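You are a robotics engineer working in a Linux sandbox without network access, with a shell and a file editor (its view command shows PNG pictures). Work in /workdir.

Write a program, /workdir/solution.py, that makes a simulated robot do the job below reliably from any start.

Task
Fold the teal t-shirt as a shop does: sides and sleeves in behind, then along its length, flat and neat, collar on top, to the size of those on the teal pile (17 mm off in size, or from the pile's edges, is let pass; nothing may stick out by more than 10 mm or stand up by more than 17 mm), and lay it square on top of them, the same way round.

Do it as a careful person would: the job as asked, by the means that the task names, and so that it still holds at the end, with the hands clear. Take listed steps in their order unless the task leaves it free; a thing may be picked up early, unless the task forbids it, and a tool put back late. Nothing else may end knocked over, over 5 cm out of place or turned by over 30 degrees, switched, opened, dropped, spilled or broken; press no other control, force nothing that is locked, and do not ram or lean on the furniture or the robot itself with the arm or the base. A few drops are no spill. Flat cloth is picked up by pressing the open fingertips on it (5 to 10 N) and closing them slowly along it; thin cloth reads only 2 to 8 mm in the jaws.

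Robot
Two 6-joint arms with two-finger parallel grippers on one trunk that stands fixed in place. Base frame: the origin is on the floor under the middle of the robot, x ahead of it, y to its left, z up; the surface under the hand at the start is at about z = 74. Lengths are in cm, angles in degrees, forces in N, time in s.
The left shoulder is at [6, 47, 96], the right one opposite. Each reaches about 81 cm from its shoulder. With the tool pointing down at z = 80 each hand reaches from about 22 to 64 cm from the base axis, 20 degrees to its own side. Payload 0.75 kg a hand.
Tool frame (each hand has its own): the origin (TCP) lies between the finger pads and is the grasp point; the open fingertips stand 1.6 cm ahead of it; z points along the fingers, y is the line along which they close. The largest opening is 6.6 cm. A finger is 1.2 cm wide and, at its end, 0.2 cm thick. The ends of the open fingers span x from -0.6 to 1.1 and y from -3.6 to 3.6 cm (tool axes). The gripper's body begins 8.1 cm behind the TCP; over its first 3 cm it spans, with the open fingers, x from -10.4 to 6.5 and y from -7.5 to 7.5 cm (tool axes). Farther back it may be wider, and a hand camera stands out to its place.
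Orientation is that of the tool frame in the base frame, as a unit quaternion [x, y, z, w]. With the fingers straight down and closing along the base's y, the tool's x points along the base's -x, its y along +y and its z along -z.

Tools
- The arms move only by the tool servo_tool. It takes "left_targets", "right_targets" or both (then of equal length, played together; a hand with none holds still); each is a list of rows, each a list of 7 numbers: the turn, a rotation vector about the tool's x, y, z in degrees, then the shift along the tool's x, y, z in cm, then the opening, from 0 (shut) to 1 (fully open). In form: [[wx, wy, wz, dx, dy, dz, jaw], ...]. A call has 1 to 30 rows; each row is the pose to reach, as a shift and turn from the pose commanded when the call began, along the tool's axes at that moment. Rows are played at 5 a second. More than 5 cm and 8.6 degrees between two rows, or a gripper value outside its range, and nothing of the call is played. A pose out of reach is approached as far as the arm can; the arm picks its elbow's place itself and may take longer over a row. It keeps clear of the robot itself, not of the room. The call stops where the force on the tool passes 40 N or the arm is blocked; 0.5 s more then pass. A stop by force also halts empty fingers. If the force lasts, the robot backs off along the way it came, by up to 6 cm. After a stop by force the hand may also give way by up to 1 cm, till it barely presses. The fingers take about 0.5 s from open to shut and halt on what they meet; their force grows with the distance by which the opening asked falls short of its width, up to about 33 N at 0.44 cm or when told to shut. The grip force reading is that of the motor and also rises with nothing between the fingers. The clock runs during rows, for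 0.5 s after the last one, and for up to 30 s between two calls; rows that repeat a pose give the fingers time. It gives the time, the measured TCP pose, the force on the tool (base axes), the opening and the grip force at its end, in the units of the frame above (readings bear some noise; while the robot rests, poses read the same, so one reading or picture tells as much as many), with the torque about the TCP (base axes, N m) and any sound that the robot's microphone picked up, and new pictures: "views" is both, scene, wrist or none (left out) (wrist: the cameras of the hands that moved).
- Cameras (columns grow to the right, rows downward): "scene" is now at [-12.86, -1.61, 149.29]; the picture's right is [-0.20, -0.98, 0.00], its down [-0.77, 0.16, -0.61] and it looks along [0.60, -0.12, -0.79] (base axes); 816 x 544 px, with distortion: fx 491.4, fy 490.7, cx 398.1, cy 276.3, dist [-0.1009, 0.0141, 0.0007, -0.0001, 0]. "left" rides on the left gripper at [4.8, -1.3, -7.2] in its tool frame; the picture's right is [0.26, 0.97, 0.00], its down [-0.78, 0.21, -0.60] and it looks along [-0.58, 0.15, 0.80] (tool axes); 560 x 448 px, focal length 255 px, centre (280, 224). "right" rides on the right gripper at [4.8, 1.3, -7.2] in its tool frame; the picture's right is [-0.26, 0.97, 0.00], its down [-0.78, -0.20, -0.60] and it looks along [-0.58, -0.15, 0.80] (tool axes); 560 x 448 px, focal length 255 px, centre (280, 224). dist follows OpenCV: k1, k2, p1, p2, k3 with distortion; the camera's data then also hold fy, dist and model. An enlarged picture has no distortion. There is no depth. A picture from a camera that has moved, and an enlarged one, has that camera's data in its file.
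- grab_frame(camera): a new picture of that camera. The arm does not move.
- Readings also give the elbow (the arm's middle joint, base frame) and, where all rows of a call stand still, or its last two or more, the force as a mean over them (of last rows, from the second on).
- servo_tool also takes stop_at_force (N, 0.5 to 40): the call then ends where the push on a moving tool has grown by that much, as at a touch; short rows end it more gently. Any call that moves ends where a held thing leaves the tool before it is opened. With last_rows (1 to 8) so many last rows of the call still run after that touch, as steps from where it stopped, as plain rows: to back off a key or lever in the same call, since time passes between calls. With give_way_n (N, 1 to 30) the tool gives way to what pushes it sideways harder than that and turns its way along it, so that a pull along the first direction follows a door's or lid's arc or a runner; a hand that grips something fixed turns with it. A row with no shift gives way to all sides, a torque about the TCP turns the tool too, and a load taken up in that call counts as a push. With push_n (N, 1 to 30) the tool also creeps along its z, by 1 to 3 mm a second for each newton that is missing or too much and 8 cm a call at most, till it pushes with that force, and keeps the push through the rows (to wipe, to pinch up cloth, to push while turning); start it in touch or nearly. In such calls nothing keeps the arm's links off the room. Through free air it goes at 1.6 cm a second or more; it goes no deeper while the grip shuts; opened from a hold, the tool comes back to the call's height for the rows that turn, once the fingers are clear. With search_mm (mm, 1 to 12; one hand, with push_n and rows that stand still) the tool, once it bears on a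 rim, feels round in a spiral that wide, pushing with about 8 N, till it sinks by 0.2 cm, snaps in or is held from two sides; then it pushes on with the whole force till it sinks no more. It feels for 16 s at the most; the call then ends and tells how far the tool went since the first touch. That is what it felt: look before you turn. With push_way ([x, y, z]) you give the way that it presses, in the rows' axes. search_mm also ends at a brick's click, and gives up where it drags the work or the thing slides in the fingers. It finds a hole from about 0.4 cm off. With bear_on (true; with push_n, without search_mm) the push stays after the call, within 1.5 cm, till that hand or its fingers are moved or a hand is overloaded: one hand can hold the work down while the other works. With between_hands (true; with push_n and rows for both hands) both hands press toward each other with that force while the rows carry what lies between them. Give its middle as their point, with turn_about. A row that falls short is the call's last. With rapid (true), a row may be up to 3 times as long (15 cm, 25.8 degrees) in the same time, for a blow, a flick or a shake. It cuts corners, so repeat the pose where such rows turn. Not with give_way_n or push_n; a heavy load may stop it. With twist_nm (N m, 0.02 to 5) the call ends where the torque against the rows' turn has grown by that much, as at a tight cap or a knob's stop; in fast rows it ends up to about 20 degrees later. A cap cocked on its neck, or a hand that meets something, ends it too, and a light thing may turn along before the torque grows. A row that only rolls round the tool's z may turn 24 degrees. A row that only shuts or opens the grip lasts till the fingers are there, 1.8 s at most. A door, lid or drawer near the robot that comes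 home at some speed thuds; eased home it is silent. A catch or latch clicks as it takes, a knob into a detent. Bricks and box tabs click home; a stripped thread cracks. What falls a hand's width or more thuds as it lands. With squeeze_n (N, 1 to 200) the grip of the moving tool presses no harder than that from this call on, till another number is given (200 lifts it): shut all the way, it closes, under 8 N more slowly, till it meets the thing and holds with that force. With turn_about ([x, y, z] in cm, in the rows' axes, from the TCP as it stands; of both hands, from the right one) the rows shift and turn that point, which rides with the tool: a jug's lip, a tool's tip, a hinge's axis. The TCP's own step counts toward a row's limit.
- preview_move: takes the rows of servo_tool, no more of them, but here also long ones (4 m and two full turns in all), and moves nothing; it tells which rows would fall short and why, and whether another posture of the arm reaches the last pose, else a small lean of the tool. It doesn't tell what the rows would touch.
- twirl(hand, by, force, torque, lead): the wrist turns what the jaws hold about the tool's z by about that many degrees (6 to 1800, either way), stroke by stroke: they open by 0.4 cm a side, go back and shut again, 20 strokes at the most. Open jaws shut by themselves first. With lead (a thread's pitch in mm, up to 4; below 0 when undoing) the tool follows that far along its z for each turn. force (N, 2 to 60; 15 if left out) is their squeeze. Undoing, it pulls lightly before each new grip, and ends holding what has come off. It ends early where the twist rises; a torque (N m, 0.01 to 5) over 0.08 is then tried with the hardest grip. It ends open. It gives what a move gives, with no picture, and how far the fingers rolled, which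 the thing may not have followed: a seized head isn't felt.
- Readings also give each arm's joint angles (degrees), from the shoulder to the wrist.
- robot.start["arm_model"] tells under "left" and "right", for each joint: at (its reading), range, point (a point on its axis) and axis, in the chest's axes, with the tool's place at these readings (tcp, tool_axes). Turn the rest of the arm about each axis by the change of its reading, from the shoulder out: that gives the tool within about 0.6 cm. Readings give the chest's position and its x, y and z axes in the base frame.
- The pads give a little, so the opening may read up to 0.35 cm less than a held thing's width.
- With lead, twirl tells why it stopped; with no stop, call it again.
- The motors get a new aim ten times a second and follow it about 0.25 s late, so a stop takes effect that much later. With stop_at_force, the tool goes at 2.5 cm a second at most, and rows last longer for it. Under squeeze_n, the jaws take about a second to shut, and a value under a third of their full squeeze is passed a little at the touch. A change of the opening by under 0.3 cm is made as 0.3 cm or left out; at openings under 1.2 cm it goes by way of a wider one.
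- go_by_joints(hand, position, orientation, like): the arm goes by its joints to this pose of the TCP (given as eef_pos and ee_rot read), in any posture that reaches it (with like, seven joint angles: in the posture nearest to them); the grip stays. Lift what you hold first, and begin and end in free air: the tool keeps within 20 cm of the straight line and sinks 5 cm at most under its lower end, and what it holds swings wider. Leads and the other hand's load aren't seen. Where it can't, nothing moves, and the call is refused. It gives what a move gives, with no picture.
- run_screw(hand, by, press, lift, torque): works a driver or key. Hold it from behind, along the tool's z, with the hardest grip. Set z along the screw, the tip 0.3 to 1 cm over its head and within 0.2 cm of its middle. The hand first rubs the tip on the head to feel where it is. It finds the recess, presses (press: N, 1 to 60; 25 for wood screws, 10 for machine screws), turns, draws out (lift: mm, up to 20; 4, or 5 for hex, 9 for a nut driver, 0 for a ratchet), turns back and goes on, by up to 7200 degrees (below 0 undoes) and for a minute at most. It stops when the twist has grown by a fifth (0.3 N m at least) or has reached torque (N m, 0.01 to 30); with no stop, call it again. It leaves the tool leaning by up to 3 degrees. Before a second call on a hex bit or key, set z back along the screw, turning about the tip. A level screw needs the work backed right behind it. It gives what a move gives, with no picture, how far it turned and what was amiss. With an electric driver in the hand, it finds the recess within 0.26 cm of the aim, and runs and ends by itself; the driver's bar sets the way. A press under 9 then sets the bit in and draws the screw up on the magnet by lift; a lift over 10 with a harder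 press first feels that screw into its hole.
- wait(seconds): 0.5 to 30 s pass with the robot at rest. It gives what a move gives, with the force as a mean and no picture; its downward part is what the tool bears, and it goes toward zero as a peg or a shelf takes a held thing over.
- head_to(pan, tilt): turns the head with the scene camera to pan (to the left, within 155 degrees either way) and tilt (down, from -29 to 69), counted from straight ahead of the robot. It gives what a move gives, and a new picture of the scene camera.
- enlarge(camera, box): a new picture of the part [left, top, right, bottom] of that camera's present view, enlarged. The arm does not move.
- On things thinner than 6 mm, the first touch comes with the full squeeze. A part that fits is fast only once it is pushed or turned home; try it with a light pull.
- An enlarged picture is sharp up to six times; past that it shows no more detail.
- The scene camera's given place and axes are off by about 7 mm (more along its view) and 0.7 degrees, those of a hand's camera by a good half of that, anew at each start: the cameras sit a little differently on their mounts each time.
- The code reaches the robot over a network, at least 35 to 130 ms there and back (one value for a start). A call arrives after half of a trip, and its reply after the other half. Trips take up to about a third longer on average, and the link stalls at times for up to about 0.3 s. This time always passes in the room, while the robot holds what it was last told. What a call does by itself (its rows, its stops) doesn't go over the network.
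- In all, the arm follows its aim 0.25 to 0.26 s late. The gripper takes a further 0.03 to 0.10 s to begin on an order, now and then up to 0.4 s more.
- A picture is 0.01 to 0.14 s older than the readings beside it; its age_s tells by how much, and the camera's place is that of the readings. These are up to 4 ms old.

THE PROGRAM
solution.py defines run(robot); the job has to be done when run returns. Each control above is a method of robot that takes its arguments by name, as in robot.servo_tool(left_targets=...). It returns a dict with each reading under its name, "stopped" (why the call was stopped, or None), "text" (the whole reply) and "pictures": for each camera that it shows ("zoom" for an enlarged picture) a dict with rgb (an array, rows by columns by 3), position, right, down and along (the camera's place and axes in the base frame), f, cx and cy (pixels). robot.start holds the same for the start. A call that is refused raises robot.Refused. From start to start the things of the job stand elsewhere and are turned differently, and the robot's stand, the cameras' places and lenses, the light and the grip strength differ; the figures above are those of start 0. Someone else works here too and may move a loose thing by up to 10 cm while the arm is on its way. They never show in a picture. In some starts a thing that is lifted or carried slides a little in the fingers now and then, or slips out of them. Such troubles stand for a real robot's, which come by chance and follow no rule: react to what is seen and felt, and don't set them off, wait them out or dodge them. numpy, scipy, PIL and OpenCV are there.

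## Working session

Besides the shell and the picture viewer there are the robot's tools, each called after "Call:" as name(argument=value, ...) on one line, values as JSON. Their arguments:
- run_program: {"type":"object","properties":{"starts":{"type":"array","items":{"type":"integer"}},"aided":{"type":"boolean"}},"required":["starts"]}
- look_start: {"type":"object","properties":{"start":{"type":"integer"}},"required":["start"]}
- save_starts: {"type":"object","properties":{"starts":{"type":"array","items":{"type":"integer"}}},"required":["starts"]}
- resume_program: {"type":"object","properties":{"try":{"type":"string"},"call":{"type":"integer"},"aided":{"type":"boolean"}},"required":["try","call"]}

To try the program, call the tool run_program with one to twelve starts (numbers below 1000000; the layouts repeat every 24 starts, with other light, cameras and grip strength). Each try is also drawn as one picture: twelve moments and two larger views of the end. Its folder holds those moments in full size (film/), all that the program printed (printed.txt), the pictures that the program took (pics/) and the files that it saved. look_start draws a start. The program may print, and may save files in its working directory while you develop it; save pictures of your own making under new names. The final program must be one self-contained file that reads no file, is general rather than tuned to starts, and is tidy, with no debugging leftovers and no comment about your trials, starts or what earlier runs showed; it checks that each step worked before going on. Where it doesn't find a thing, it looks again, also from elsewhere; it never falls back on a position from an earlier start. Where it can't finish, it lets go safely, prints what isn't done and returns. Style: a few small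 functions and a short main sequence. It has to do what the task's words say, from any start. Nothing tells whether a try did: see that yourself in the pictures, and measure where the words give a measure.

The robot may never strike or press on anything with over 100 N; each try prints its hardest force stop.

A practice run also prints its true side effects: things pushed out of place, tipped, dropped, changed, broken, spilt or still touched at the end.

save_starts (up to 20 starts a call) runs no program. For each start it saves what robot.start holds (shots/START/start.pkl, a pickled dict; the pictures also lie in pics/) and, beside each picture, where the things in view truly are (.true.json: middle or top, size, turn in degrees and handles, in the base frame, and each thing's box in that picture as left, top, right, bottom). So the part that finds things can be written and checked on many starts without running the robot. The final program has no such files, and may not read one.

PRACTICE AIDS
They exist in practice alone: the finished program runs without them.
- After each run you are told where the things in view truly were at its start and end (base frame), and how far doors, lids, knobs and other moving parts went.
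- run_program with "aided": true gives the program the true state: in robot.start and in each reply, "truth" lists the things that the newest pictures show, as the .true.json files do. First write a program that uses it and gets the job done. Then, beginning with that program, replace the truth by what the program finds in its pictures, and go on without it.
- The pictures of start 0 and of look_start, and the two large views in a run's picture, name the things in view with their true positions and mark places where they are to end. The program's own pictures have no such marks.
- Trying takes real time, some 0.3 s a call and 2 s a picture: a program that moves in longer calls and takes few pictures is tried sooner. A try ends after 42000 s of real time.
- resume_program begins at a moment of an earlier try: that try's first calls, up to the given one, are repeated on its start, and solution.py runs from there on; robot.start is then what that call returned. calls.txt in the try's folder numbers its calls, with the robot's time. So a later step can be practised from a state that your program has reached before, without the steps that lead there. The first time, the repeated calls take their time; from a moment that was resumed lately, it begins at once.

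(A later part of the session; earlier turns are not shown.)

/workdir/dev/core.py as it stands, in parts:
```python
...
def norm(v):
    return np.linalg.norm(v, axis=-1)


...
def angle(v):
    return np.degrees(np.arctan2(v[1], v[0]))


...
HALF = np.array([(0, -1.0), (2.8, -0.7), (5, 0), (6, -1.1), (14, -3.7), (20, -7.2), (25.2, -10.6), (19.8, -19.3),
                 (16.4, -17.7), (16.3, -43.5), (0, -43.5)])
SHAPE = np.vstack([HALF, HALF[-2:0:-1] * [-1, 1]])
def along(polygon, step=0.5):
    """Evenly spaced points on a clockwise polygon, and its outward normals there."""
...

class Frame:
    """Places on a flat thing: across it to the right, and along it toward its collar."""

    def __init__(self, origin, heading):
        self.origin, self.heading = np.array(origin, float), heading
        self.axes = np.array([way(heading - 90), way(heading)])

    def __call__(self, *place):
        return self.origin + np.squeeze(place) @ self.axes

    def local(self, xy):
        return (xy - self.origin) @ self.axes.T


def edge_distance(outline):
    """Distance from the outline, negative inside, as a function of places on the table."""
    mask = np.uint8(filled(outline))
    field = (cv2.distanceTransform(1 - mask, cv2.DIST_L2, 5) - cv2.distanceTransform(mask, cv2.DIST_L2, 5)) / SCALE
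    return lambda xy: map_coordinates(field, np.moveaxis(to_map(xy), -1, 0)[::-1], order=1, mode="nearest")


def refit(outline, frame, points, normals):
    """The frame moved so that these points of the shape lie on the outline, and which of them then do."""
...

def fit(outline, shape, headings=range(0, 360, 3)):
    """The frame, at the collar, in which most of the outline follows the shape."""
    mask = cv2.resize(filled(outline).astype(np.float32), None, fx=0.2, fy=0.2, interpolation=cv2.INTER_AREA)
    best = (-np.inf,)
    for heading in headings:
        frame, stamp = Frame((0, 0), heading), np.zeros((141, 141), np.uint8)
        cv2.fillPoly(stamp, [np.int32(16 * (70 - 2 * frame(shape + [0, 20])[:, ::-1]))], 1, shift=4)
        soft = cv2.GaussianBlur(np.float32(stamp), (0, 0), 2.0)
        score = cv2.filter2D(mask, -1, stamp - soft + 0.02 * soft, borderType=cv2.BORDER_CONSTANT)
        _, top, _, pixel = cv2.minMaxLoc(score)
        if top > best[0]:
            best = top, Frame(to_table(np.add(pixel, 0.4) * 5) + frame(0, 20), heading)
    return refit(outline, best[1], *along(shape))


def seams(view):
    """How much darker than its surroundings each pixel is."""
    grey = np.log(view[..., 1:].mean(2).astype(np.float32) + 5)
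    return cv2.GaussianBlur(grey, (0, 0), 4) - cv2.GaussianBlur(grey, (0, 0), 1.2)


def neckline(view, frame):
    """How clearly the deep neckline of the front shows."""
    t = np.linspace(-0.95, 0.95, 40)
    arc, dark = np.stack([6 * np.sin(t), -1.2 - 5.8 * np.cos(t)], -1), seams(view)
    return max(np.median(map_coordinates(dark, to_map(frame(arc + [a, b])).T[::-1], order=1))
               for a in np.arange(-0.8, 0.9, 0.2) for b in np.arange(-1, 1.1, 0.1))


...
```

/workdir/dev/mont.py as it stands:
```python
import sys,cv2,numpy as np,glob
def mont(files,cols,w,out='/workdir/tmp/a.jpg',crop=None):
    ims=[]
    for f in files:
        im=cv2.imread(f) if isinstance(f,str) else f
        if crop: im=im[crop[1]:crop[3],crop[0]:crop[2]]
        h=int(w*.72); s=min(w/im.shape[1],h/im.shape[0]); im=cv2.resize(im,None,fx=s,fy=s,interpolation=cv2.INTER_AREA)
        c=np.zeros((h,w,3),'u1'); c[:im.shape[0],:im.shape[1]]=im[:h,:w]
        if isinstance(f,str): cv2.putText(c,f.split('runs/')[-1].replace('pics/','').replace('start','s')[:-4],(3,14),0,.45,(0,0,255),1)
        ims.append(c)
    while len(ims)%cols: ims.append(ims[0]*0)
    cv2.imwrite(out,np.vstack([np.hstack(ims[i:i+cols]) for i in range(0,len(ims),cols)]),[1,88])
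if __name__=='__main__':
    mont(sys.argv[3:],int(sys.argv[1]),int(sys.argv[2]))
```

```bash
cd /workdir; cut -c1-210 runs/014_start0/log.txt | sed -E 's/^\[[0-9]+\] //' | awk '/^Y/{k=$2" "$3" "$4" "$5; s=$0; sub(/^Y [^ ]+ [^ ]+ [^ ]+ [^ ]+ /,"",s); if(k!=last){printf "\n%s: ",k; last=k}; printf "%s | ", substr(s,1,(length(s)>60?110:22)); next}{print}' | cut -c1-420 | head -90
```

```text
  t=2.2 | l [24. 64. 38.] e[-0.4 -0.3 -0.7] lean0 F[-3 -1 -3] o6.59 g0 | r [ 24. -64.  38.] e[-0.1  0.4 -0.1] lean0 F[-2  3 -4] o6.59 g0
  t=6.2 | r [ 33. -12.  20.] e[0.3 0.  0.6] lean0 F[0 0 2] o4.61 g0 | l [46. 20. 20.] e[-0.3  0.2  0.4] lean0 F[-5  4  0] o4.61 g0

0 0 31 0: 12 every row is in rea | 14 every row is in rea | 16 every row is in rea | 18 every row is in rea | 
0 0 31 15: 12 every row is in rea | 14 every row is in rea | 16 every row is in rea | 18 every row is in rea | 
0 0 31 28: 12 every row is in rea | 14 every row is in rea | 16 every row is in rea | 18 every row is in rea | 
0 0 34 0: 12 every row is in rea | 14 every row is in rea | 16 every row is in rea | 18 every row is in rea | 
0 0 34 15: 12 every row is in rea | 14 every row is in rea | 16 every row is in rea | 18 every row is in rea | 
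0 0 34 28: 12 every row is in rea | 14 every row is in rea | 16 every row is in rea | 18 every row is in rea |   t=9.0 | r [32.  3. 16.] e[ 0.2 -0.3  0.2] lean15 F[-3 -8 -1] o4.61 g0 | l [53.  3. 16.] e[-0.4  0.3  0.4] lean21 F[-7  8 -1] o4.61 g0
  t=9.8 | l [50.  3. 16.] e[0.1 0.  0.1] lean15 F[ 1 -1  1] o4.61 g0
  t=10.6 | l [48.  3. 16.] e[-0.   0.  -0.1] lean12 F[-6  6 -1] o4.61 g0
  t=11.4 | l [47.  3. 16.] e[ 0.1 -0.  -0.4] lean10 F[ 5 -5  1] o4.61 g0
  t=12.2 | l [46.  3. 16.] e[ 0.1  0.2 -0.1] lean8 F[-3  3 -1] o4.61 g0
  t=13.0 | l [45.  3. 16.] e[ 0.   0.1 -0.5] lean6 F[-5  5 -2] o4.61 g0
  t=13.8 | l [44.  3. 16.] e[ 0.2  0.1 -0.5] lean5 F[ 2 -3  0] o4.61 g0
  t=15.4 | l [50. 22. 22.] e[ 0.3 -0.4 -1.3] lean0 F[ 8 -4  0] o4.61 g0
  t=17.8 | l [24. 64. 38.] e[-0.3 -0.  -0.6] lean0 F[-2 -1 -3] o6.59 g0 | r [ 24. -64.  38.] e[-0.   0.4 -0.4] lean0 F[-3  1 -3] o6.59 g0
  t=23.8 | r [ 33. -12.  20.] e[ 0.3 -0.1  0.7] lean0 F[1 1 3] o4.61 g0 | l [46. 20. 20.] e[-0.2  0.3  0.4] lean0 F[-6  3 -1] o4.61 g0

180 0 31 0: 12 every row is in rea | 14 every row is in rea | 16 every row is in rea | 18 every row is in rea | 
180 0 31 15: 12 every row is in rea | 14 every row is in rea | 16 every row is in rea | 18 every row is in rea | 
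180 0 31 28: 12 right hand would fall short: row 2 (row 2: the arm would meet the robot's body; short by 3.9 cm and 0.0 deg | 14 right hand would fall short: row 2 (row 2: the arm would meet the robot's body; short by 3.9 cm and 0.0 deg | 16 right hand would fall short: row 2 (row 2: the arm would meet the robot's body; short by 3.9 cm and 0.0 deg | 18 right hand would fall short: row 2 (row 2: the arm would meet the
180 0 34 0: 12 every row is in rea | 14 every row is in rea | 16 every row is in rea | 18 every row is in rea | 
180 0 34 15: 12 every row is in rea | 14 every row is in rea | 16 every row is in rea | 18 every row is in rea | 
180 0 34 28: 12 every row is in rea | 14 every row is in rea | 16 every row is in rea | 18 every row is in rea |   t=26.5 | r [32.  3. 16.] e[ 0.2 -0.   0.2] lean15 F[-4 -6 -1] o4.61 g0 | l [53.  3. 16.] e[-0.4  0.3  0.3] lean21 F[-8  8 -1] o4.61 g0
  t=27.3 | l [50.  3. 16.] e[-0.   0.1 -0.5] lean15 F[ 1 -1  0] o4.61 g0
  t=28.1 | l [48.  3. 16.] e[ 0.   0.1 -0.5] lean12 F[ 3 -3  0] o4.61 g0
  t=28.8 | l [47.  3. 16.] e[-0.   0.1 -0.5] lean10 F[-1  0 -1] o4.61 g0
  t=29.6 | l [46.  3. 16.] e[-0.   0.2 -0.5] lean8 F[-4  6 -2] o4.61 g0
  t=30.4 | l [45.  3. 16.] e[ 0.1  0.1 -0.3] lean6 F[-4  4 -1] o4.61 g0
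  t=31.2 | l [44.  3. 16.] e[ 0.   0.  -0.3] lean5 F[-3  4 -1] o4.61 g0
  t=32.8 | l [50. 22. 22.] e[ 0.1 -0.3 -1.4] lean0 F[ 6 -4  0] o4.61 g0
  t=36.4 | l [24. 64. 38.] e[-0.3  0.2 -0.5] lean0 F[-3 -2 -3] o6.59 g0 | r [ 24. -64.  38.] e[-0.2  0.  -0.4] lean0 F[-3  2 -2] o6.59 g0
  t=42.4 | r [ 33. -12.  20.] e[0.2 0.  0.8] lean0 F[1 0 2] o4.61 g0 | l [46. 20. 20.] e[-0.2  0.2  0.4] lean0 F[-6  3 -2] o4.61 g0

0 -180 31 0: 12 every row is in rea | 14 every row is in rea | 16 every row is in rea | 18 every row is in rea | 
0 -180 31 15: 12 every row is in rea | 14 every row is in rea | 16 every row is in rea | 18 every row is in rea | 
0 -180 31 28: 12 every row is in rea | 14 every row is in rea | 16 every row is in rea | 18 every row is in rea | 
0 -180 34 0: 12 every row is in rea | 14 every row is in rea | 16 every row is in rea | 18 every row is in rea | 
0 -180 34 15: 12 every row is in rea | 14 every row is in rea | 16 every row is in rea | 18 every row is in rea | 
0 -180 34 28: 12 every row is in rea | 14 every row is in rea | 16 every row is in rea | 18 every row is in rea |   t=45.4 | r [32.  3. 16.] e[ 0.  -0.4  0.2] lean15 F[-3 -8  0] o4.61 g0 | l [53.  3. 16.] e[-0.  -0.   0.5] lean21 F[-8  7 -1] o4.61 g0
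  t=46.1 | l [50.  3. 16.] e[ 0.  -0.1 -0.1] lean15 F[-4  3 -2] o4.61 g0
  t=46.9 | l [48.  3. 16.] e[ 0.9  0.6 -0.4] lean12 F[-1  5 -5] o4.61 g0
  t=47.7 | l [47.  3. 16.] e[ 1.3  0.9 -0.7] lean10 F[ 8 -2 -2] o4.61 g0
  t=48.6 | l [46.  3. 16.] e[ 1.   1.  -1.2] lean8 F[ 5  3 -4] o4.61 g0
  t=49.4 | l [45.  3. 16.] e[ 0.2  0.1 -1.5] lean6 F[ 7 -8 -1] o4.61 g0
  t=50.2 | l [44.  3. 16.] e[ 0.5  0.6 -1.5] lean5 F[ 3  2 -3] o4.61 g0
  t=51.7 | l [50. 22. 22.] e[ 0.1 -0.1 -1.3] lean0 F[ 6 -3  0] o4.61 g0
  t=55.3 | l [24. 64. 38.] e[-0.1  0.1 -0.8] lean0 F[-2 -2 -4] o6.59 g0 | r [ 24. -64.  38.] e[-0.1  0.1 -0.3] lean0 F[-2  2 -3] o6.59 g0
  t=61.6 | r [ 33. -12.  20.] e[0.3 0.  0.6] lean0 F[1 1 2] o4.61 g0 | l [46. 20. 20.] e[-0.2  0.3  0.4] lean0 F[-5  4 -1] o4.61 g0

180 -180 31 0: 12 every row is in rea | 14 every row is in rea | 16 every row is in rea | 18 every row is in rea | 
180 -180 31 15: 12 every row is in rea | 14 every row is in rea | 16 every row is in rea | 18 every row is in rea | 
180 -180 31 28: 12 right hand would fall short: row 2 (row 2: the arm would meet the robot's body; short by 3.9 cm and 0.0 deg | 14 right hand would fall short: row 2 (row 2: the arm would meet the robot's body; short by 3.9 cm and 0.0 deg | 16 right hand would fall short: row 2 (row 2: the arm would meet the robot's body; short by 3.9 cm and 0.0 deg | 18 right hand would fall short: row 2 (row 2: the arm would meet 
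180 -180 34 0: 12 every row is in rea | 14 every row is in rea | 16 every row is in rea | 18 every row is in rea | 
180 -180 34 15: 12 every row is in rea | 14 every row is in rea | 16 every row is in rea | 18 every row is in rea | 
180 -180 34 28: 12 every row is in rea | 14 every row is in rea | 16 every row is in rea | 18 every row is in rea |   t=64.4 | r [32.  3. 16.] e[ 0.1 -0.4  0.1] lean15 F[-3 -8 -1] o4.61 g0 | l [53.  3. 16.] e[-0.3  0.3  0.4] lean21 F[-7  7 -1] o4.61 g0
  t=65.2 | l [50.  3. 16.] e[ 0.2 -0.   0. ] lean15 F[ 0 -1  1] o4.61 g0
  t=65.9 | l [48.  3. 16.] e[ 0.1  0.1 -0.3] lean12 F[ 3 -2  1] o4.61 g0
  t=66.7 | l [47.  3. 16.] e[ 0.2  0.  -0.4] lean10 F[ 4 -4  1] o4.61 g0
  t=67.5 | l [46.  3. 16.] e[ 0.1  0.3 -0.7] lean8 F[-4  6 -2] o4.61 g0
  t=68.2 | l [45.  3. 16.] e[ 0.7  0.5 -0.9] lean6 F[ 8 -4  2] o4.61 g0
  t=69.0 | l [44.  3. 16.] e[ 0.8  0.9 -1. ] lean5 F[ 1  5 -2] o4.61 g0
  t=70.6 | l [50. 22. 22.] e[ 0.1 -0.2 -1.1] lean0 F[ 8 -3  1] o4.61 g0
  t=74.5 | l [24. 64. 38.] e[-0.2 -0.  -0.6] lean0 F[-2 -2 -4] o6.59 g0 | r [ 24. -64.  38.] e[-0.2  0.1 -0.3] lean0 F[-3  3 -4] o6.59 g0
  t=76.6 | l [40. 40. 25.] e[-0.6  0.4  0.2] lean0 F[-5  1 -2] o0.00 g26
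L 26 87 every row is in reach
L 26 -93 every row is in reach
L 26 0 every row is in reach
L 28 87 every row is in reach
L 28 -93 every row is in reach
L 28 0 every row is in reach
L 30 87 every row is in reach
L 30 -93 every row is in reach
L 30 0 every row is in reach
L 32 87 every row is in reach
L 32 -93 every row is in reach
L 32 0 every row is in reach
  t=79.2 | l [24. 64. 38.] e[ 0.  -0.1 -1.1] lean0 F[-2  0 -3] o6.59 g0
```

```bash
cd /workdir; ls runs/014_start0/pics | grep png; python3 - <<'E'
import sys,glob; sys.path.insert(0,'dev')
from mont import mont
fs=sorted(glob.glob('runs/014_start0/pics/*_scene.png'))[1:]
mont(fs,2,760,crop=(150,60,600,400))
E
```

```text
000_left.png
000_right.png
000_scene.png
033_scene.png
070_scene.png
107_scene.png
144_scene.png
```

View /workdir/tmp/a.jpg

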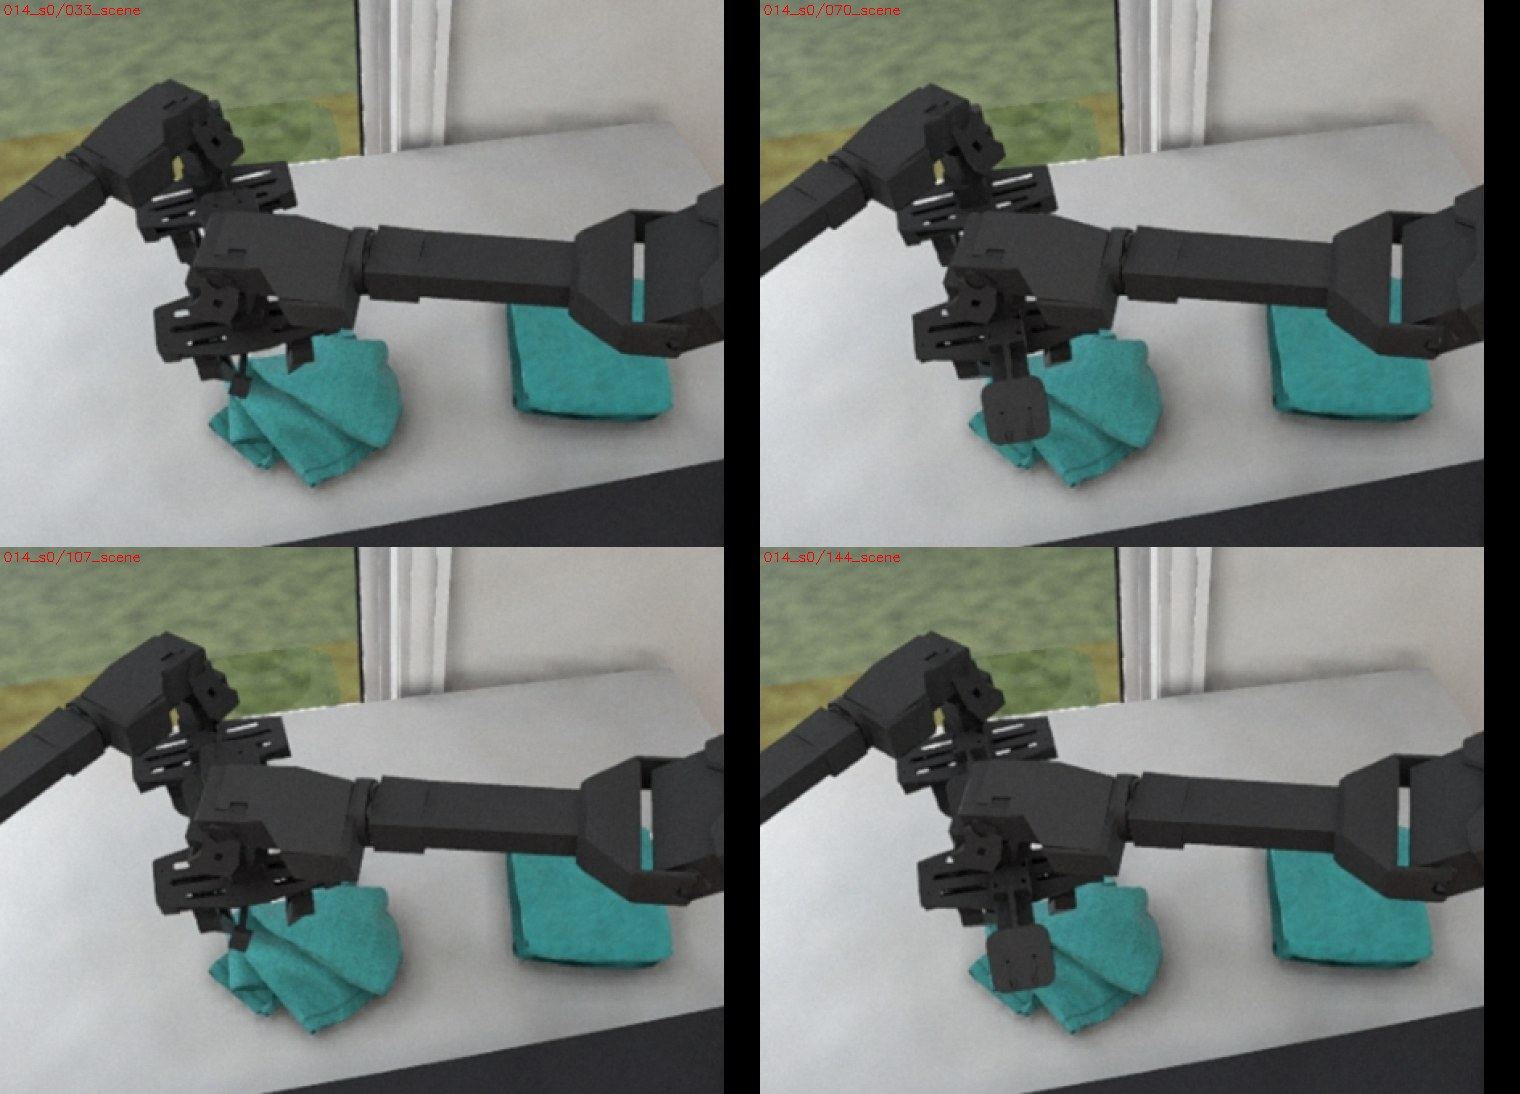

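```bash
cd /workdir; cat > tmp/m1.py <<'E'
import sys,glob,pickle; sys.path.insert(0,'/workdir/dev')
from core import *
np.set_printoptions(suppress=True,linewidth=200,precision=1)
PTS,NRM=along(SHAPE)
for s in (37,39,40,42,43,44):
    o,t,_=pickle.load(open(glob.glob(f'runs/013_start{s}/[0-9][0-9]_oneside.pkl')[0],'rb'))
    F,ok=fit(o,SHAPE,range(64,100,3))
    k=(PTS[:,1]>-3)&(abs(PTS[:,0])<7.5); top,ok1=refit(o,F,PTS[k],NRM[k])
    k=(PTS[:,1]<-24)&(PTS[:,0]>2); low,ok2=refit(o,F,PTS[k],NRM[k])
    G=Frame(top.origin,angle(top.origin-low(0,-43.5)))
    l=G.local(o); print(s,'top',top.origin,round(top.heading),ok1.mean().round(2),'low',round(low.heading),'G',round(G.heading),'len',norm(top.origin-low(0,-43.5)).round(1),'neck',t['neck'])
    ds=[-3,-5,-8,-12,-16,-20,-25,-30,-35,-40,-42]
    print('  near',np.array([l[abs(l[:,1]-d)<.3,0].min(initial=0) for d in ds])); print('  far ',np.array([l[abs(l[:,1]-d)<.3,0].max(initial=0) for d in ds]))
    try: o,t,_=pickle.load(open(glob.glob(f'runs/013_start{s}/[0-9][0-9]_strip.pkl')[0],'rb'))
    except: continue
    l=G.local(o); print('  far2',np.array([l[abs(l[:,1]-d)<.3,0].max(initial=0) for d in ds]),t['top_z'])
E
python3 tmp/m1.py; grep -B14 "oneside.*area" runs/013_start43/log.txt | cut -c1-200
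```

```text
37 top [45.1 41.6] 86 0.96 low 87 G 86 len 43.0 neck [45.4, 40.8, 74.2]
  near [ -8.2  -9.   -9.6  -9.6  -9.9 -10.1 -10.2 -10.3 -10.3  -9.9  -9.5]
  far  [12.6 16.6 21.1 23.8 20.8 16.3 16.1 16.  16.4 16.4 16.3]
  far2 [7.7 7.8 8.1 8.1 7.9 7.8 7.7 7.5 6.9 6.3 6.2] 79.1
39 top [45.3 42. ] 83 0.96 low 86 G 85 len 43.1 neck [45.5, 41.0, 74.2]
  near [-8.6 -8.6 -8.8 -8.9 -8.8 -9.  -8.6 -8.1 -7.4 -7.2 -6.4]
  far  [11.5 14.7 19.3 22.3 21.3 18.2 15.8 16.1 16.2 16.2 16.2]
  far2 [ 7.1  7.6  8.5  9.1  9.2  9.3 10.1 10.6 11.1 10.9 11.3] 77.9
40 top [47.  42.1] 83 1.0 low 82 G 82 len 43.0 neck [47.1, 41.5, 74.2]
  near [ -9.2  -9.8 -10.  -10.2 -10.5 -10.6 -10.5 -10.3 -10.3  -9.6  -9.2]
  far  [11.5 14.  18.5 22.5 20.1 16.1 16.2 16.4 16.2 16.5 16.7]
  far2 [6.2 6.7 7.  7.2 7.8 8.1 8.4 8.9 9.  9.  8.9] 78.7
42 top [44.5 42.8] 86 0.96 low 82 G 82 len 43.0 neck [45.3, 41.8, 74.2]
  near [-7.1 -7.5 -8.1 -8.6 -8.8 -9.  -9.1 -9.  -8.6 -8.  -7.9]
  far  [11.1 15.2 19.1 21.9 19.  16.  16.1 16.5 16.4 16.2 16.2]
  far2 [ 8.  10.2 10.4  9.5  9.6  9.6  9.7  9.4  8.9  8.6  8.3] 78.0
43 top [46.  43.4] 84 1.0 low 85 G 85 len 44.1 neck [46.1, 41.8, 74.2]
  near [ -9.3  -9.7 -10.1 -10.2 -10.5 -10.7 -10.7 -10.8 -10.8 -10.6 -10.1]
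  far  [11.2 14.8 19.5 24.4 22.2 19.3 16.2 16.2 16.  16.4 16.6]
  far2 [6.5 6.6 6.7 6.8 6.8 7.  6.6 6.5 6.7 6.6 6.6] 77.9
44 top [52.2 39.9] 86 0.57 low 91 G 84 len 41.8 neck [45.3, 38.9, 74.2]
  near [-15.4 -15.7 -15.7 -16.3 -15.9 -16.  -16.2 -16.2 -15.8 -15.2 -14.4]
  far  [ 3.4  7.7 12.1 13.6 13.   8.7  9.3  9.7 10.4 10.5  0. ]
  t=122.7 | r [49.2 -0.1  3.1] e[-0.8 -0.3 -2. ] lean24 F[-2 -1 -3] o0.19 g23
  t=125.7 | l [53.9 37.   8.3] e[-0.   0.   0.3] lean0 F[-2  1  2] o4.61 g0
  t=126.9 | l [53.9 37.   2.1] e[ 0.2 -0.2  0.6] lean0 F[0 0 1] o4.61 g0
  t=127.9 | l [53.7 37.2 -0.8] e[ 0.3 -0.3  1. ] lean0 F[0 0 8] o4.62 g0
  t=130.0 | l [53.7 37.2 -0.8] e[ 0.4 -0.3  1. ] lean0 F[-1  0 10] o0.34 g22
  t=131.0 | l [53.9 37.   2.8] e[-0.8  0.  -1.7] lean0 F[ 0  0 -3] o0.34 g22
[2941] D 38.170409571797485
  t=134.2 | r [65. -2. 41.] e[-0.2  0.  -0.2] lean77 F[-7 -6 -3] o0.19 g22 | l [76.  34.5 41. ] e[-0.2 -0.2 -0.2] lean66 F[-10   0  -4] o0.34 g22
  t=138.4 | r [28.   3.   1.5] e[0.4 0.4 0.8] lean8 F[2 2 1] o0.19 g22 | l [37.7 39.9  1.5] e[ 0.4 -0.3  0.6] lean15 F[2 0 2] o0.34 g22
  t=140.4 | r [37.5  2.6  1.2] e[-0.1 -0.1  0.4] lean9 F[-6 -8  1] o0.19 g21
  t=141.2 | r [37.6  2.7  1.2] e[-0.   0.1  0.4] lean9 F[-2 -2  1] o0.19 g22
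  t=143.0 | r [40.6  2.4  6.2] e[-0.4 -0.5 -2.3] lean10 F[-1 -1 -3] o3.01 g0 | l [34.8 40.2  6.5] e[-0.1 -0.1 -0.5] lean15 F[ 1 -1 -4] o2.93 g0
  t=146.1 | r [ 24. -64.  38.] e[-0.1  0.1 -0.6] lean0 F[-3  1 -4] o6.59 g0 | l [24. 64. 38.] e[-0.2 -0.1 -0.4] lean0 F[-2 -2 -2] o6.59 g0
[3221] dump 08_oneside
[3221] oneside area 1194
```

```bash
cd /workdir
python3 - <<'E'
s=open('/workdir/dev/core.py').read()
a=s.index('def fit(outline'); b=s.index('def seams')
s=s[:b]+'''def match(outline, part, headings, around=None):
    """The frame in which this part of the shirt's edge best follows the outline, and the share that does."""
    points, normals, distance = EDGE[part], NORMALS[part], edge_distance(outline)
    anchor, places = points[len(points) // 2], outline[::4]
    if around is not None:
        places = places[norm(places - around[0]) < max(around[1], norm(places - around[0]).min() + 1)]
    best = (np.inf,)
    for heading in headings:
        frame = Frame((0, 0), heading)
        cost = sum(np.minimum(abs(distance(places[:, None] + frame(points - depth * normals - anchor)) + depth), 1.2)
                   for depth in (0, 1.2)).mean(1)
        if cost.min() < best[0]:
            best = cost.min(), Frame(places[cost.argmin()] - frame(anchor), heading)
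    frame, on_edge = refit(outline, best[1], points, normals)
    return frame, on_edge.mean()


'''+s[b:]
s=s.replace('''class Frame:''','''EDGE, NORMALS = along(SHAPE)
YOKE = (EDGE[:, 1] > -9) & (EDGE[:, 0] > -8) & (EDGE[:, 0] < 14)
SLEEVE = (EDGE[:, 1] > -19.4) & (EDGE[:, 0] > 16.5) & (NORMALS[:, 0] > 0)
CORNER = norm(EDGE - HALF[-2]) < 10


class Frame:''')
open('/workdir/dev/core.py','w').write(s)
E
cat > tmp/m2.py <<'E'
import sys,glob,pickle,time; sys.path.insert(0,'/workdir/dev')
from core import *
np.set_printoptions(suppress=True,linewidth=200,precision=1)
fs=sorted(glob.glob('runs/013_*/[0-9][0-9]_*.pkl')+glob.glob('runs/010_*/[0-9][0-9]_*.pkl'))
print(set(f.split('/')[-1][3:-4] for f in fs))
for kind,hs in (('diag',range(10,64,3)),('flip',range(60,104,3)),('oneside',range(60,104,3))):
  for f in fs:
    if f.split('/')[-1][3:-4]!=kind: continue
    d=pickle.load(open(f,'rb')); o=d[0]; t=[x for x in d if isinstance(x,dict)][0]; view=cv2.imread(f[:-3]+'png')[...,::-1]
    t0=time.time(); F,q=match(o,YOKE|SLEEVE,hs); top,q1=match(o,YOKE,F.heading+np.arange(-18,19,3),(F(3,0),7))
    s=f'{f[5:-4]:28s} q {q:.2f} {q1:.2f} h {F.heading:.0f} {top.heading:.0f} neckerr {norm(top(0,-1)-t["neck"][:2]):.1f} face {neckline(view,top):.3f}'
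    if kind!='diag':
        low,q2=match(o,CORNER,F.heading+np.arange(-45,25,3),(F(16.3,-43.5),16)); arm,q3=match(o,SLEEVE,F.heading+np.arange(-21,22,3),(F(24,-11),7))
        s+=f' | low {q2:.2f} {low.heading:.0f} off {F.local(low(16.3,-43.5))-[16.3,-43.5]} err {min(norm(low(13.5,-43.5)-c[:2]) for c in t["own_corners"][:2]):.1f} arm {q3:.2f} {arm.heading:.0f} {top.local(arm(25.2,-10.6))-[25.2,-10.6]}'
    print(s)
E
python3 tmp/m2.py
```

```text
{'dragged', 'oneside', 'z_end', 'held', 'z_strip', 'start', 'z_half', 'z_pile', 'cal', 'diag', 'strip', 'zoom', 'end', 'flip', 'half', 'cigar', 'z_dragged', 'z_oneside'}
010_start24/05_diag          q 0.93 0.79 h 56 59 neckerr 3.3 face 0.003
010_start25/05_diag          q 0.67 0.43 h 41 48 neckerr 9.7 face 0.002
010_start26/05_diag          q 0.78 1.00 h 48 51 neckerr 0.2 face 0.006
010_start28/05_diag          q 1.00 1.00 h 42 59 neckerr 9.9 face 0.006
010_start29/05_diag          q 0.96 1.00 h 43 45 neckerr 0.8 face 0.010
010_start31/05_diag          q 1.00 0.95 h 41 61 neckerr 9.9 face 0.008
010_start32/05_diag          q 0.98 0.88 h 67 82 neckerr 10.0 face 0.008
010_start33/05_diag          q 1.00 0.98 h 41 59 neckerr 9.6 face 0.009
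010_start34/05_diag          q 0.99 0.95 h 40 59 neckerr 10.7 face 0.009
010_start35/05_diag          q 1.00 0.98 h 42 60 neckerr 10.3 face 0.006
013_start36/06_diag          q 0.93 0.86 h 40 57 neckerr 14.0 face 0.003
013_start37/06_diag          q 1.00 0.98 h 39 54 neckerr 10.0 face 0.006
013_start38/06_diag          q 0.55 0.55 h 13 14 neckerr 29.7 face 0.002
013_start39/06_diag          q 1.00 0.98 h 39 56 neckerr 9.5 face 0.005
013_start40/06_diag          q 1.00 0.95 h 33 49 neckerr 9.8 face 0.008
013_start41/07_diag          q 0.52 0.55 h 17 52 neckerr 40.0 face 0.001
013_start42/06_diag          q 0.98 0.95 h 34 53 neckerr 10.1 face 0.006
013_start43/06_diag          q 0.99 0.95 h 38 57 neckerr 10.5 face 0.005
013_start44/06_diag          q 0.99 0.93 h 36 52 neckerr 10.1 face 0.006
013_start45/06_diag          q 1.00 0.98 h 39 56 neckerr 9.8 face 0.008
013_start46/07_diag          q 0.44 0.57 h 44 57 neckerr 36.9 face 0.010
013_start47/07_diag          q 0.50 0.19 h 9 6 neckerr 36.5 face 0.002
010_start24/06_flip          q 0.83 0.76 h 80 100 neckerr 5.4 face 0.007 | low 1.00 72 off [-3.5 -0.9] err 1.0 arm 1.00 75 [ 0.8 -8.8]
010_start28/06_flip          q 0.91 0.86 h 81 95 neckerr 5.0 face 0.005 | low 0.95 58 off [-9.2  0.8] err 1.6 arm 1.00 85 [ 2.2 -5.5]
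010_start29/06_flip          q 0.96 1.00 h 80 82 neckerr 0.5 face 0.041 | low 1.00 71 off [-4.4 -0.4] err 1.7 arm 0.97 78 [-0.4 -0.9]
010_start29/07_flip          q 0.99 0.98 h 79 80 neckerr 0.7 face 0.011 | low 0.97 82 off [1.8 0. ] err 1.7 arm 1.00 79 [-0.2 -0.7]
010_start31/06_flip          q 0.88 0.79 h 81 102 neckerr 5.5 face 0.009 | low 1.00 77 off [-2.8 -0.6] err 0.8 arm 1.00 76 [ 0.7 -9.3]
010_start32/06_flip          q 0.82 0.62 h 85 82 neckerr 10.4 face -0.000 | low 1.00 89 off [-10.    2.5] err 2.2 arm 1.00 87 [1.  1.2]
010_start33/06_flip          q 0.98 0.98 h 80 81 neckerr 0.5 face 0.042 | low 1.00 56 off [-10.6   2.1] err 2.7 arm 1.00 76 [-0.5 -0.8]
010_start34/06_flip          q 0.84 0.81 h 80 104 neckerr 5.8 face 0.008 | low 0.50 71 off [-2.  14.8] err 12.2 arm 0.97 78 [-0.5 -9.3]
010_start34/07_flip          q 1.00 1.00 h 68 69 neckerr 0.9 face 0.012 | low 0.78 47 off [-3.9  2.7] err 2.9 arm 1.00 69 [-0.1 -0.3]
010_start34/08_flip          q 0.99 0.95 h 80 81 neckerr 0.6 face 0.043 | low 0.97 70 off [-4.3 -0.1] err 0.8 arm 0.97 81 [-0.1 -0.3]
010_start35/06_flip          q 0.88 0.79 h 78 98 neckerr 5.0 face 0.008 | low 1.00 69 off [-3.8 -0.6] err 1.1 arm 1.00 75 [ 0.2 -8.5]
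013_start36/07_flip          q 0.98 0.98 h 77 77 neckerr 0.6 face 0.048 | low 1.00 54 off [-11.1   4.1] err 2.3 arm 1.00 73 [ 0.3 -0.6]
013_start36/08_flip          q 0.98 0.98 h 82 85 neckerr 0.6 face 0.009 | low 1.00 83 off [1.8 0.8] err 0.0 arm 1.00 78 [-0.2 -1.7]
013_start36/09_flip          q 0.74 0.67 h 84 99 neckerr 8.6 face 0.010 | low 0.97 87 off [2.9 1.9] err 1.0 arm 1.00 76 [ 4.9 -8.2]
013_start37/07_flip          q 0.94 1.00 h 82 82 neckerr 0.5 face 0.035 | low 1.00 76 off [-2.8  0.3] err 0.8 arm 1.00 76 [-0.5 -0.6]
013_start39/07_flip          q 0.98 0.98 h 83 84 neckerr 0.6 face 0.053 | low 1.00 46 off [-11.1   2. ] err 1.3 arm 1.00 77 [ 0.1 -1.3]
013_start39/08_flip          q 0.98 0.98 h 82 83 neckerr 0.2 face 0.020 | low 1.00 81 off [-0.6  0.1] err 0.3 arm 1.00 81 [-0.3 -0.8]
013_start39/09_flip          q 0.91 0.93 h 79 80 neckerr 0.7 face 0.045 | low 1.00 81 off [1.6 1.3] err 0.2 arm 1.00 76 [-0.9 -0.8]
013_start40/07_flip          q 0.95 1.00 h 84 83 neckerr 1.1 face 0.037 | low 0.97 81 off [-1.   0.1] err 0.8 arm 1.00 80 [-0.6  0.2]
013_start42/07_flip          q 0.98 1.00 h 82 82 neckerr 0.2 face 0.041 | low 1.00 56 off [-10.1   2.2] err 1.4 arm 0.97 76 [-0.1 -0.9]
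013_start42/08_flip          q 0.95 1.00 h 79 80 neckerr 0.9 face 0.013 | low 1.00 75 off [-1.6 -0.2] err 1.5 arm 1.00 74 [-0.2 -1.1]
013_start42/09_flip          q 0.95 1.00 h 79 81 neckerr 0.2 face 0.053 | low 1.00 79 off [1.  0.5] err 0.7 arm 1.00 73 [-1.1 -1.7]
013_start43/07_flip          q 0.98 0.98 h 81 81 neckerr 0.5 face 0.053 | low 1.00 74 off [-3.2 -0.4] err 1.4 arm 1.00 77 [ 0.4 -0.5]
013_start44/07_flip          q 0.96 1.00 h 84 81 neckerr 0.7 face 0.044 | low 1.00 57 off [-11.7   1.7] err 1.8 arm 1.00 81 [-0.1  0.9]
013_start44/08_flip          q 0.96 0.98 h 77 79 neckerr 0.8 face 0.024 | low 1.00 92 off [4.8 3.6] err 1.6 arm 1.00 73 [-0.4 -1.3]
013_start44/09_flip          q 0.61 0.79 h 61 75 neckerr 1.0 face 0.032 | low 0.50 67 off [4.4 9.1] err 5.6 arm 0.95 53 [-2.5 -4.2]
013_start45/07_flip          q 0.95 0.98 h 79 80 neckerr 0.8 face 0.034 | low 0.97 61 off [-8.8  1.5] err 2.6 arm 1.00 71 [-0.1 -1.3]
013_start45/08_flip          q 0.63 0.71 h 94 95 neckerr 10.3 face 0.011 | low 1.00 73 off [-3.9 -4.2] err 1.9 arm 0.50 81 [ 1.8 -3.4]
013_start45/09_flip          q 0.99 1.00 h 81 81 neckerr 0.8 face 0.041 | low 1.00 81 off [ 0.4 -0.2] err 1.6 arm 1.00 78 [-0.1 -0.6]
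010_start34/09_oneside       q 0.85 0.74 h 79 84 neckerr 5.6 face 0.010 | low 0.97 105 off [10.2  9.3] err 5.4 arm 1.00 82 [ 0.6 -2. ]
013_start37/08_oneside       q 0.95 0.98 h 86 86 neckerr 0.4 face 0.007 | low 1.00 87 off [0.8 0.6] err 0.4 arm 1.00 82 [-0.9 -0.4]
013_start39/10_oneside       q 0.89 0.98 h 82 83 neckerr 0.4 face 0.014 | low 1.00 85 off [2.6 1.3] err 0.6 arm 0.50 85 [-4.5  2.4]
013_start40/08_oneside       q 0.80 0.95 h 80 82 neckerr 0.7 face 0.016 | low 1.00 86 off [3.5 1.6] err 0.4 arm 1.00 75 [-1.8 -1.7]
013_start42/10_oneside       q 0.68 0.45 h 81 97 neckerr 6.3 face 0.006 | low 1.00 82 off [3.2 0.4] err 0.4 arm 0.95 73 [-0.5 -6.9]
013_start43/08_oneside       q 1.00 1.00 h 82 83 neckerr 0.6 face 0.012 | low 1.00 87 off [2.4 0.6] err 1.4 arm 1.00 82 [ 0.  -0.6]
013_start44/10_oneside       q 0.55 0.83 h 78 81 neckerr 0.7 face 0.014 | low 0.97 91 off [6.8 3.8] err 4.3 arm 0.53 87 [-5.3  3.6]
```

```bash
cd /workdir; python3 - <<'E'
s=open('/workdir/dev/core.py').read()
a=s.index('def fit(outline'); b=s.index('def seams')
s=s[:a]+'''def match(outline, part, guess, shift, spin):
    """The frame near the guess in which this part of the shirt's edge follows the outline, and the share that does."""
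    points, normals, distance = EDGE[part], NORMALS[part], edge_distance(outline)
    anchor = points[norm(points - points.mean(0)).argmin()]
    away = norm(outline[::4] - guess(anchor))
    places, best = outline[::4][away < max(shift, away.min() + 1)], (np.inf,)
    for heading in guess.heading + np.arange(-spin, spin + 1, 3):
        frame = Frame((0, 0), heading)
        cost = sum(np.minimum(abs(distance(places[:, None] + frame(points - depth * normals - anchor)) + depth), 1.2)
                   for depth in (0, 1.2)).mean(1)
        if cost.min() < best[0]:
            best = cost.min(), Frame(places[cost.argmin()] - frame(anchor), heading)
    frame, on_edge = refit(outline, best[1], points, normals)
    return frame, on_edge.mean()


'''+s[b:]
open('/workdir/dev/core.py','w').write(s)
s=open('tmp/m2.py').read()
s=s.replace("(('diag',range(10,64,3)),('flip',range(60,104,3)),('oneside',range(60,104,3)))","(('diag',Frame((50,37),40)),('flip',Frame((45,43),80)),('oneside',Frame((45,43),82)))")
s=s.replace("match(o,YOKE|SLEEVE,hs)","match(o,YOKE|SLEEVE,hs,16,24)").replace("F.heading+np.arange(-18,19,3),(F(3,0),7)","F,8,15").replace("F.heading+np.arange(-45,25,3),(F(16.3,-43.5),16)","F,16,39").replace("F.heading+np.arange(-21,22,3),(F(24,-11),7)","top,7,21")
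open('tmp/m2.py','w').write(s)
E
python3 tmp/m2.py | cut -c1-150
```

```text
{'zoom', 'diag', 'dragged', 'z_pile', 'start', 'z_dragged', 'half', 'cigar', 'z_strip', 'flip', 'z_end', 'oneside', 'z_oneside', 'held', 'cal', 'z_hal
010_start24/05_diag          q 0.93 0.88 h 56 53 neckerr 1.0 face 0.006
010_start25/05_diag          q 0.57 0.79 h 36 25 neckerr 19.7 face 0.007
010_start26/05_diag          q 0.78 1.00 h 48 51 neckerr 0.2 face 0.006
010_start28/05_diag          q 1.00 1.00 h 42 41 neckerr 0.5 face 0.006
010_start29/05_diag          q 0.96 1.00 h 43 44 neckerr 0.6 face 0.009
010_start31/05_diag          q 1.00 1.00 h 41 41 neckerr 0.4 face 0.005
010_start32/05_diag          q 0.98 0.98 h 67 66 neckerr 0.7 face 0.004
010_start33/05_diag          q 1.00 1.00 h 41 40 neckerr 0.2 face 0.015
010_start34/05_diag          q 0.99 1.00 h 40 40 neckerr 0.8 face 0.005
010_start35/05_diag          q 1.00 1.00 h 42 42 neckerr 0.1 face 0.005
013_start36/06_diag          q 0.93 0.86 h 40 41 neckerr 0.4 face 0.012
013_start37/06_diag          q 1.00 1.00 h 39 38 neckerr 0.1 face 0.008
013_start38/06_diag          q 0.45 0.83 h 14 0 neckerr 23.4 face 0.005
013_start39/06_diag          q 1.00 1.00 h 39 38 neckerr 0.1 face 0.008
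013_start40/06_diag          q 1.00 1.00 h 32 33 neckerr 0.2 face 0.006
013_start41/07_diag          q 0.51 0.71 h 44 44 neckerr 35.3 face 0.009
013_start42/06_diag          q 0.98 0.98 h 34 34 neckerr 0.6 face 0.006
013_start43/06_diag          q 0.99 1.00 h 38 38 neckerr 0.7 face 0.008
013_start44/06_diag          q 0.99 1.00 h 36 34 neckerr 0.6 face 0.005
013_start45/06_diag          q 1.00 1.00 h 39 39 neckerr 0.3 face 0.009
013_start46/07_diag          q 0.37 0.57 h 52 56 neckerr 36.9 face 0.010
013_start47/07_diag          q 0.48 0.62 h 43 37 neckerr 30.3 face 0.015
010_start24/06_flip          q 0.83 0.79 h 80 82 neckerr 1.0 face 0.041 | low 1.00 72 off [-3.5 -0.9] err 1.0 arm 1.00 75 [-1.  -1.1]
010_start28/06_flip          q 0.91 0.86 h 81 80 neckerr 1.1 face 0.046 | low 0.93 57 off [-9.2  0.7] err 1.6 arm 1.00 85 [-0.8  1.1]
010_start29/06_flip          q 0.96 1.00 h 80 82 neckerr 0.5 face 0.041 | low 1.00 71 off [-4.4 -0.4] err 1.7 arm 0.97 79 [-0.5 -0.7]
010_start29/07_flip          q 0.99 1.00 h 79 81 neckerr 0.8 face 0.008 | low 0.97 82 off [1.8 0. ] err 1.7 arm 1.00 80 [-0.1 -0.6]
010_start31/06_flip          q 0.88 0.90 h 81 69 neckerr 8.0 face 0.006 | low 1.00 77 off [-2.8 -0.5] err 0.8 arm 1.00 76 [-5.8  4.1]
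010_start32/06_flip          q 0.82 0.64 h 85 81 neckerr 10.2 face -0.001 | low 1.00 90 off [-10.    2.6] err 2.2 arm 1.00 87 [0.9 1.5]
010_start33/06_flip          q 0.98 1.00 h 80 81 neckerr 0.7 face 0.045 | low 1.00 56 off [-10.6   2.1] err 2.7 arm 1.00 75 [-0.6 -0.7]
010_start34/06_flip          q 0.84 0.95 h 80 64 neckerr 9.0 face 0.009 | low 0.70 35 off [-10.5   3.7] err 0.3 arm 0.60 59 [-7.7  3. ]
010_start34/07_flip          q 1.00 1.00 h 68 69 neckerr 0.9 face 0.012 | low 0.75 44 off [-4.2  2.7] err 3.2 arm 1.00 69 [-0.1 -0.3]
010_start34/08_flip          q 0.99 1.00 h 80 81 neckerr 0.3 face 0.056 | low 0.97 70 off [-4.3 -0.1] err 0.8 arm 0.97 81 [-0.4 -0.1]
010_start35/06_flip          q 0.88 0.90 h 78 68 neckerr 6.0 face 0.006 | low 1.00 69 off [-3.8 -0.6] err 1.1 arm 1.00 78 [-4.4  4.2]
013_start36/07_flip          q 0.98 0.98 h 77 77 neckerr 0.9 face 0.050 | low 1.00 54 off [-11.1   4.1] err 2.3 arm 1.00 73 [-0.1 -0.4]
013_start36/08_flip          q 0.98 0.98 h 82 85 neckerr 0.6 face 0.013 | low 1.00 83 off [1.8 0.8] err 0.0 arm 0.97 78 [-0.3 -1.6]
013_start36/09_flip          q 0.74 0.98 h 84 86 neckerr 1.7 face 0.060 | low 0.97 87 off [2.9 1.9] err 1.0 arm 1.00 76 [-2.1 -1.9]
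013_start37/07_flip          q 0.94 1.00 h 82 81 neckerr 0.6 face 0.034 | low 1.00 77 off [-2.8  0.4] err 0.7 arm 1.00 75 [-0.6 -0.6]
013_start39/07_flip          q 0.98 1.00 h 83 84 neckerr 0.8 face 0.053 | low 1.00 46 off [-11.1   2. ] err 1.4 arm 1.00 77 [-0.  -1.1]
013_start39/08_flip          q 0.99 0.98 h 82 83 neckerr 0.2 face 0.020 | low 1.00 80 off [-0.5  0.1] err 0.3 arm 0.97 83 [-0.3 -0.5]
013_start39/09_flip          q 0.91 1.00 h 79 79 neckerr 1.0 face 0.062 | low 1.00 81 off [1.6 1.3] err 0.2 arm 1.00 76 [-1.1 -0.5]
013_start40/07_flip          q 0.95 1.00 h 84 82 neckerr 1.3 face 0.051 | low 0.97 81 off [-1.   0.1] err 0.8 arm 1.00 80 [-0.7  0.5]
013_start42/07_flip          q 0.98 1.00 h 82 82 neckerr 0.2 face 0.041 | low 1.00 56 off [-10.1   2.2] err 1.4 arm 0.97 79 [-0.3 -0.6]
013_start42/08_flip          q 0.94 1.00 h 79 80 neckerr 0.8 face 0.020 | low 1.00 75 off [-1.7 -0.2] err 1.5 arm 1.00 74 [-0.2 -1. ]
013_start42/09_flip          q 0.95 0.98 h 79 81 neckerr 0.5 face 0.052 | low 1.00 79 off [0.9 0.5] err 0.7 arm 1.00 72 [-1.3 -1.6]
013_start43/07_flip          q 0.99 0.98 h 81 81 neckerr 0.4 face 0.051 | low 1.00 74 off [-3.2 -0.4] err 1.4 arm 1.00 74 [ 0.4 -0.8]
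013_start44/07_flip          q 0.96 1.00 h 84 81 neckerr 0.8 face 0.045 | low 1.00 57 off [-11.7   1.7] err 1.8 arm 0.97 82 [-0.2  1. ]
013_start44/08_flip          q 0.96 0.98 h 77 79 neckerr 0.8 face 0.024 | low 1.00 92 off [4.7 3.6] err 1.6 arm 1.00 73 [-0.4 -1.3]
013_start44/09_flip          q 0.60 0.71 h 62 75 neckerr 1.1 face 0.031 | low 0.78 63 off [4.  4.1] err 5.3 arm 0.95 53 [-2.7 -4.2]
013_start45/07_flip          q 0.95 0.98 h 79 79 neckerr 1.1 face 0.036 | low 1.00 62 off [-8.8  1.5] err 2.6 arm 1.00 72 [-0.3 -1.1]
013_start45/08_flip          q 0.80 1.00 h 77 79 neckerr 0.3 face 0.020 | low 0.97 72 off [-0.7 -0.3] err 2.0 arm 0.50 79 [-5.   2.3]
013_start45/09_flip          q 0.99 1.00 h 81 81 neckerr 0.9 face 0.041 | low 1.00 81 off [ 0.4 -0.2] err 1.5 arm 0.97 79 [-0.1 -0.3]
010_start34/09_oneside       q 0.85 1.00 h 79 63 neckerr 5.2 face 0.005 | low 0.97 105 off [10.2  9.3] err 5.4 arm 1.00 82 [-7.6  6. ]
013_start37/08_oneside       q 0.95 1.00 h 86 86 neckerr 0.3 face 0.008 | low 1.00 86 off [0.8 0.5] err 0.4 arm 1.00 82 [-1.  -0.2]
013_start39/10_oneside       q 0.89 0.98 h 82 83 neckerr 0.4 face 0.013 | low 1.00 85 off [2.6 1.3] err 0.6 arm 0.90 75 [-0.7 -1.5]
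013_start40/08_oneside       q 0.82 0.95 h 80 82 neckerr 0.7 face 0.016 | low 0.97 84 off [3.1 1.4] err 0.4 arm 1.00 75 [-1.8 -1.7]
013_start42/10_oneside       q 0.68 0.95 h 81 82 neckerr 1.1 face 0.007 | low 1.00 82 off [3.2 0.4] err 0.4 arm 0.95 75 [-2.4 -0.7]
013_start43/08_oneside       q 1.00 1.00 h 82 83 neckerr 0.6 face 0.012 | low 1.00 86 off [2.3 0.5] err 1.4 arm 1.00 82 [ 0.  -0.6]
013_start44/10_oneside       q 0.66 0.83 h 84 81 neckerr 0.7 face 0.014 | low 0.97 92 off [3.8 3.3] err 4.4 arm 0.55 88 [-5.2  3.6]
```

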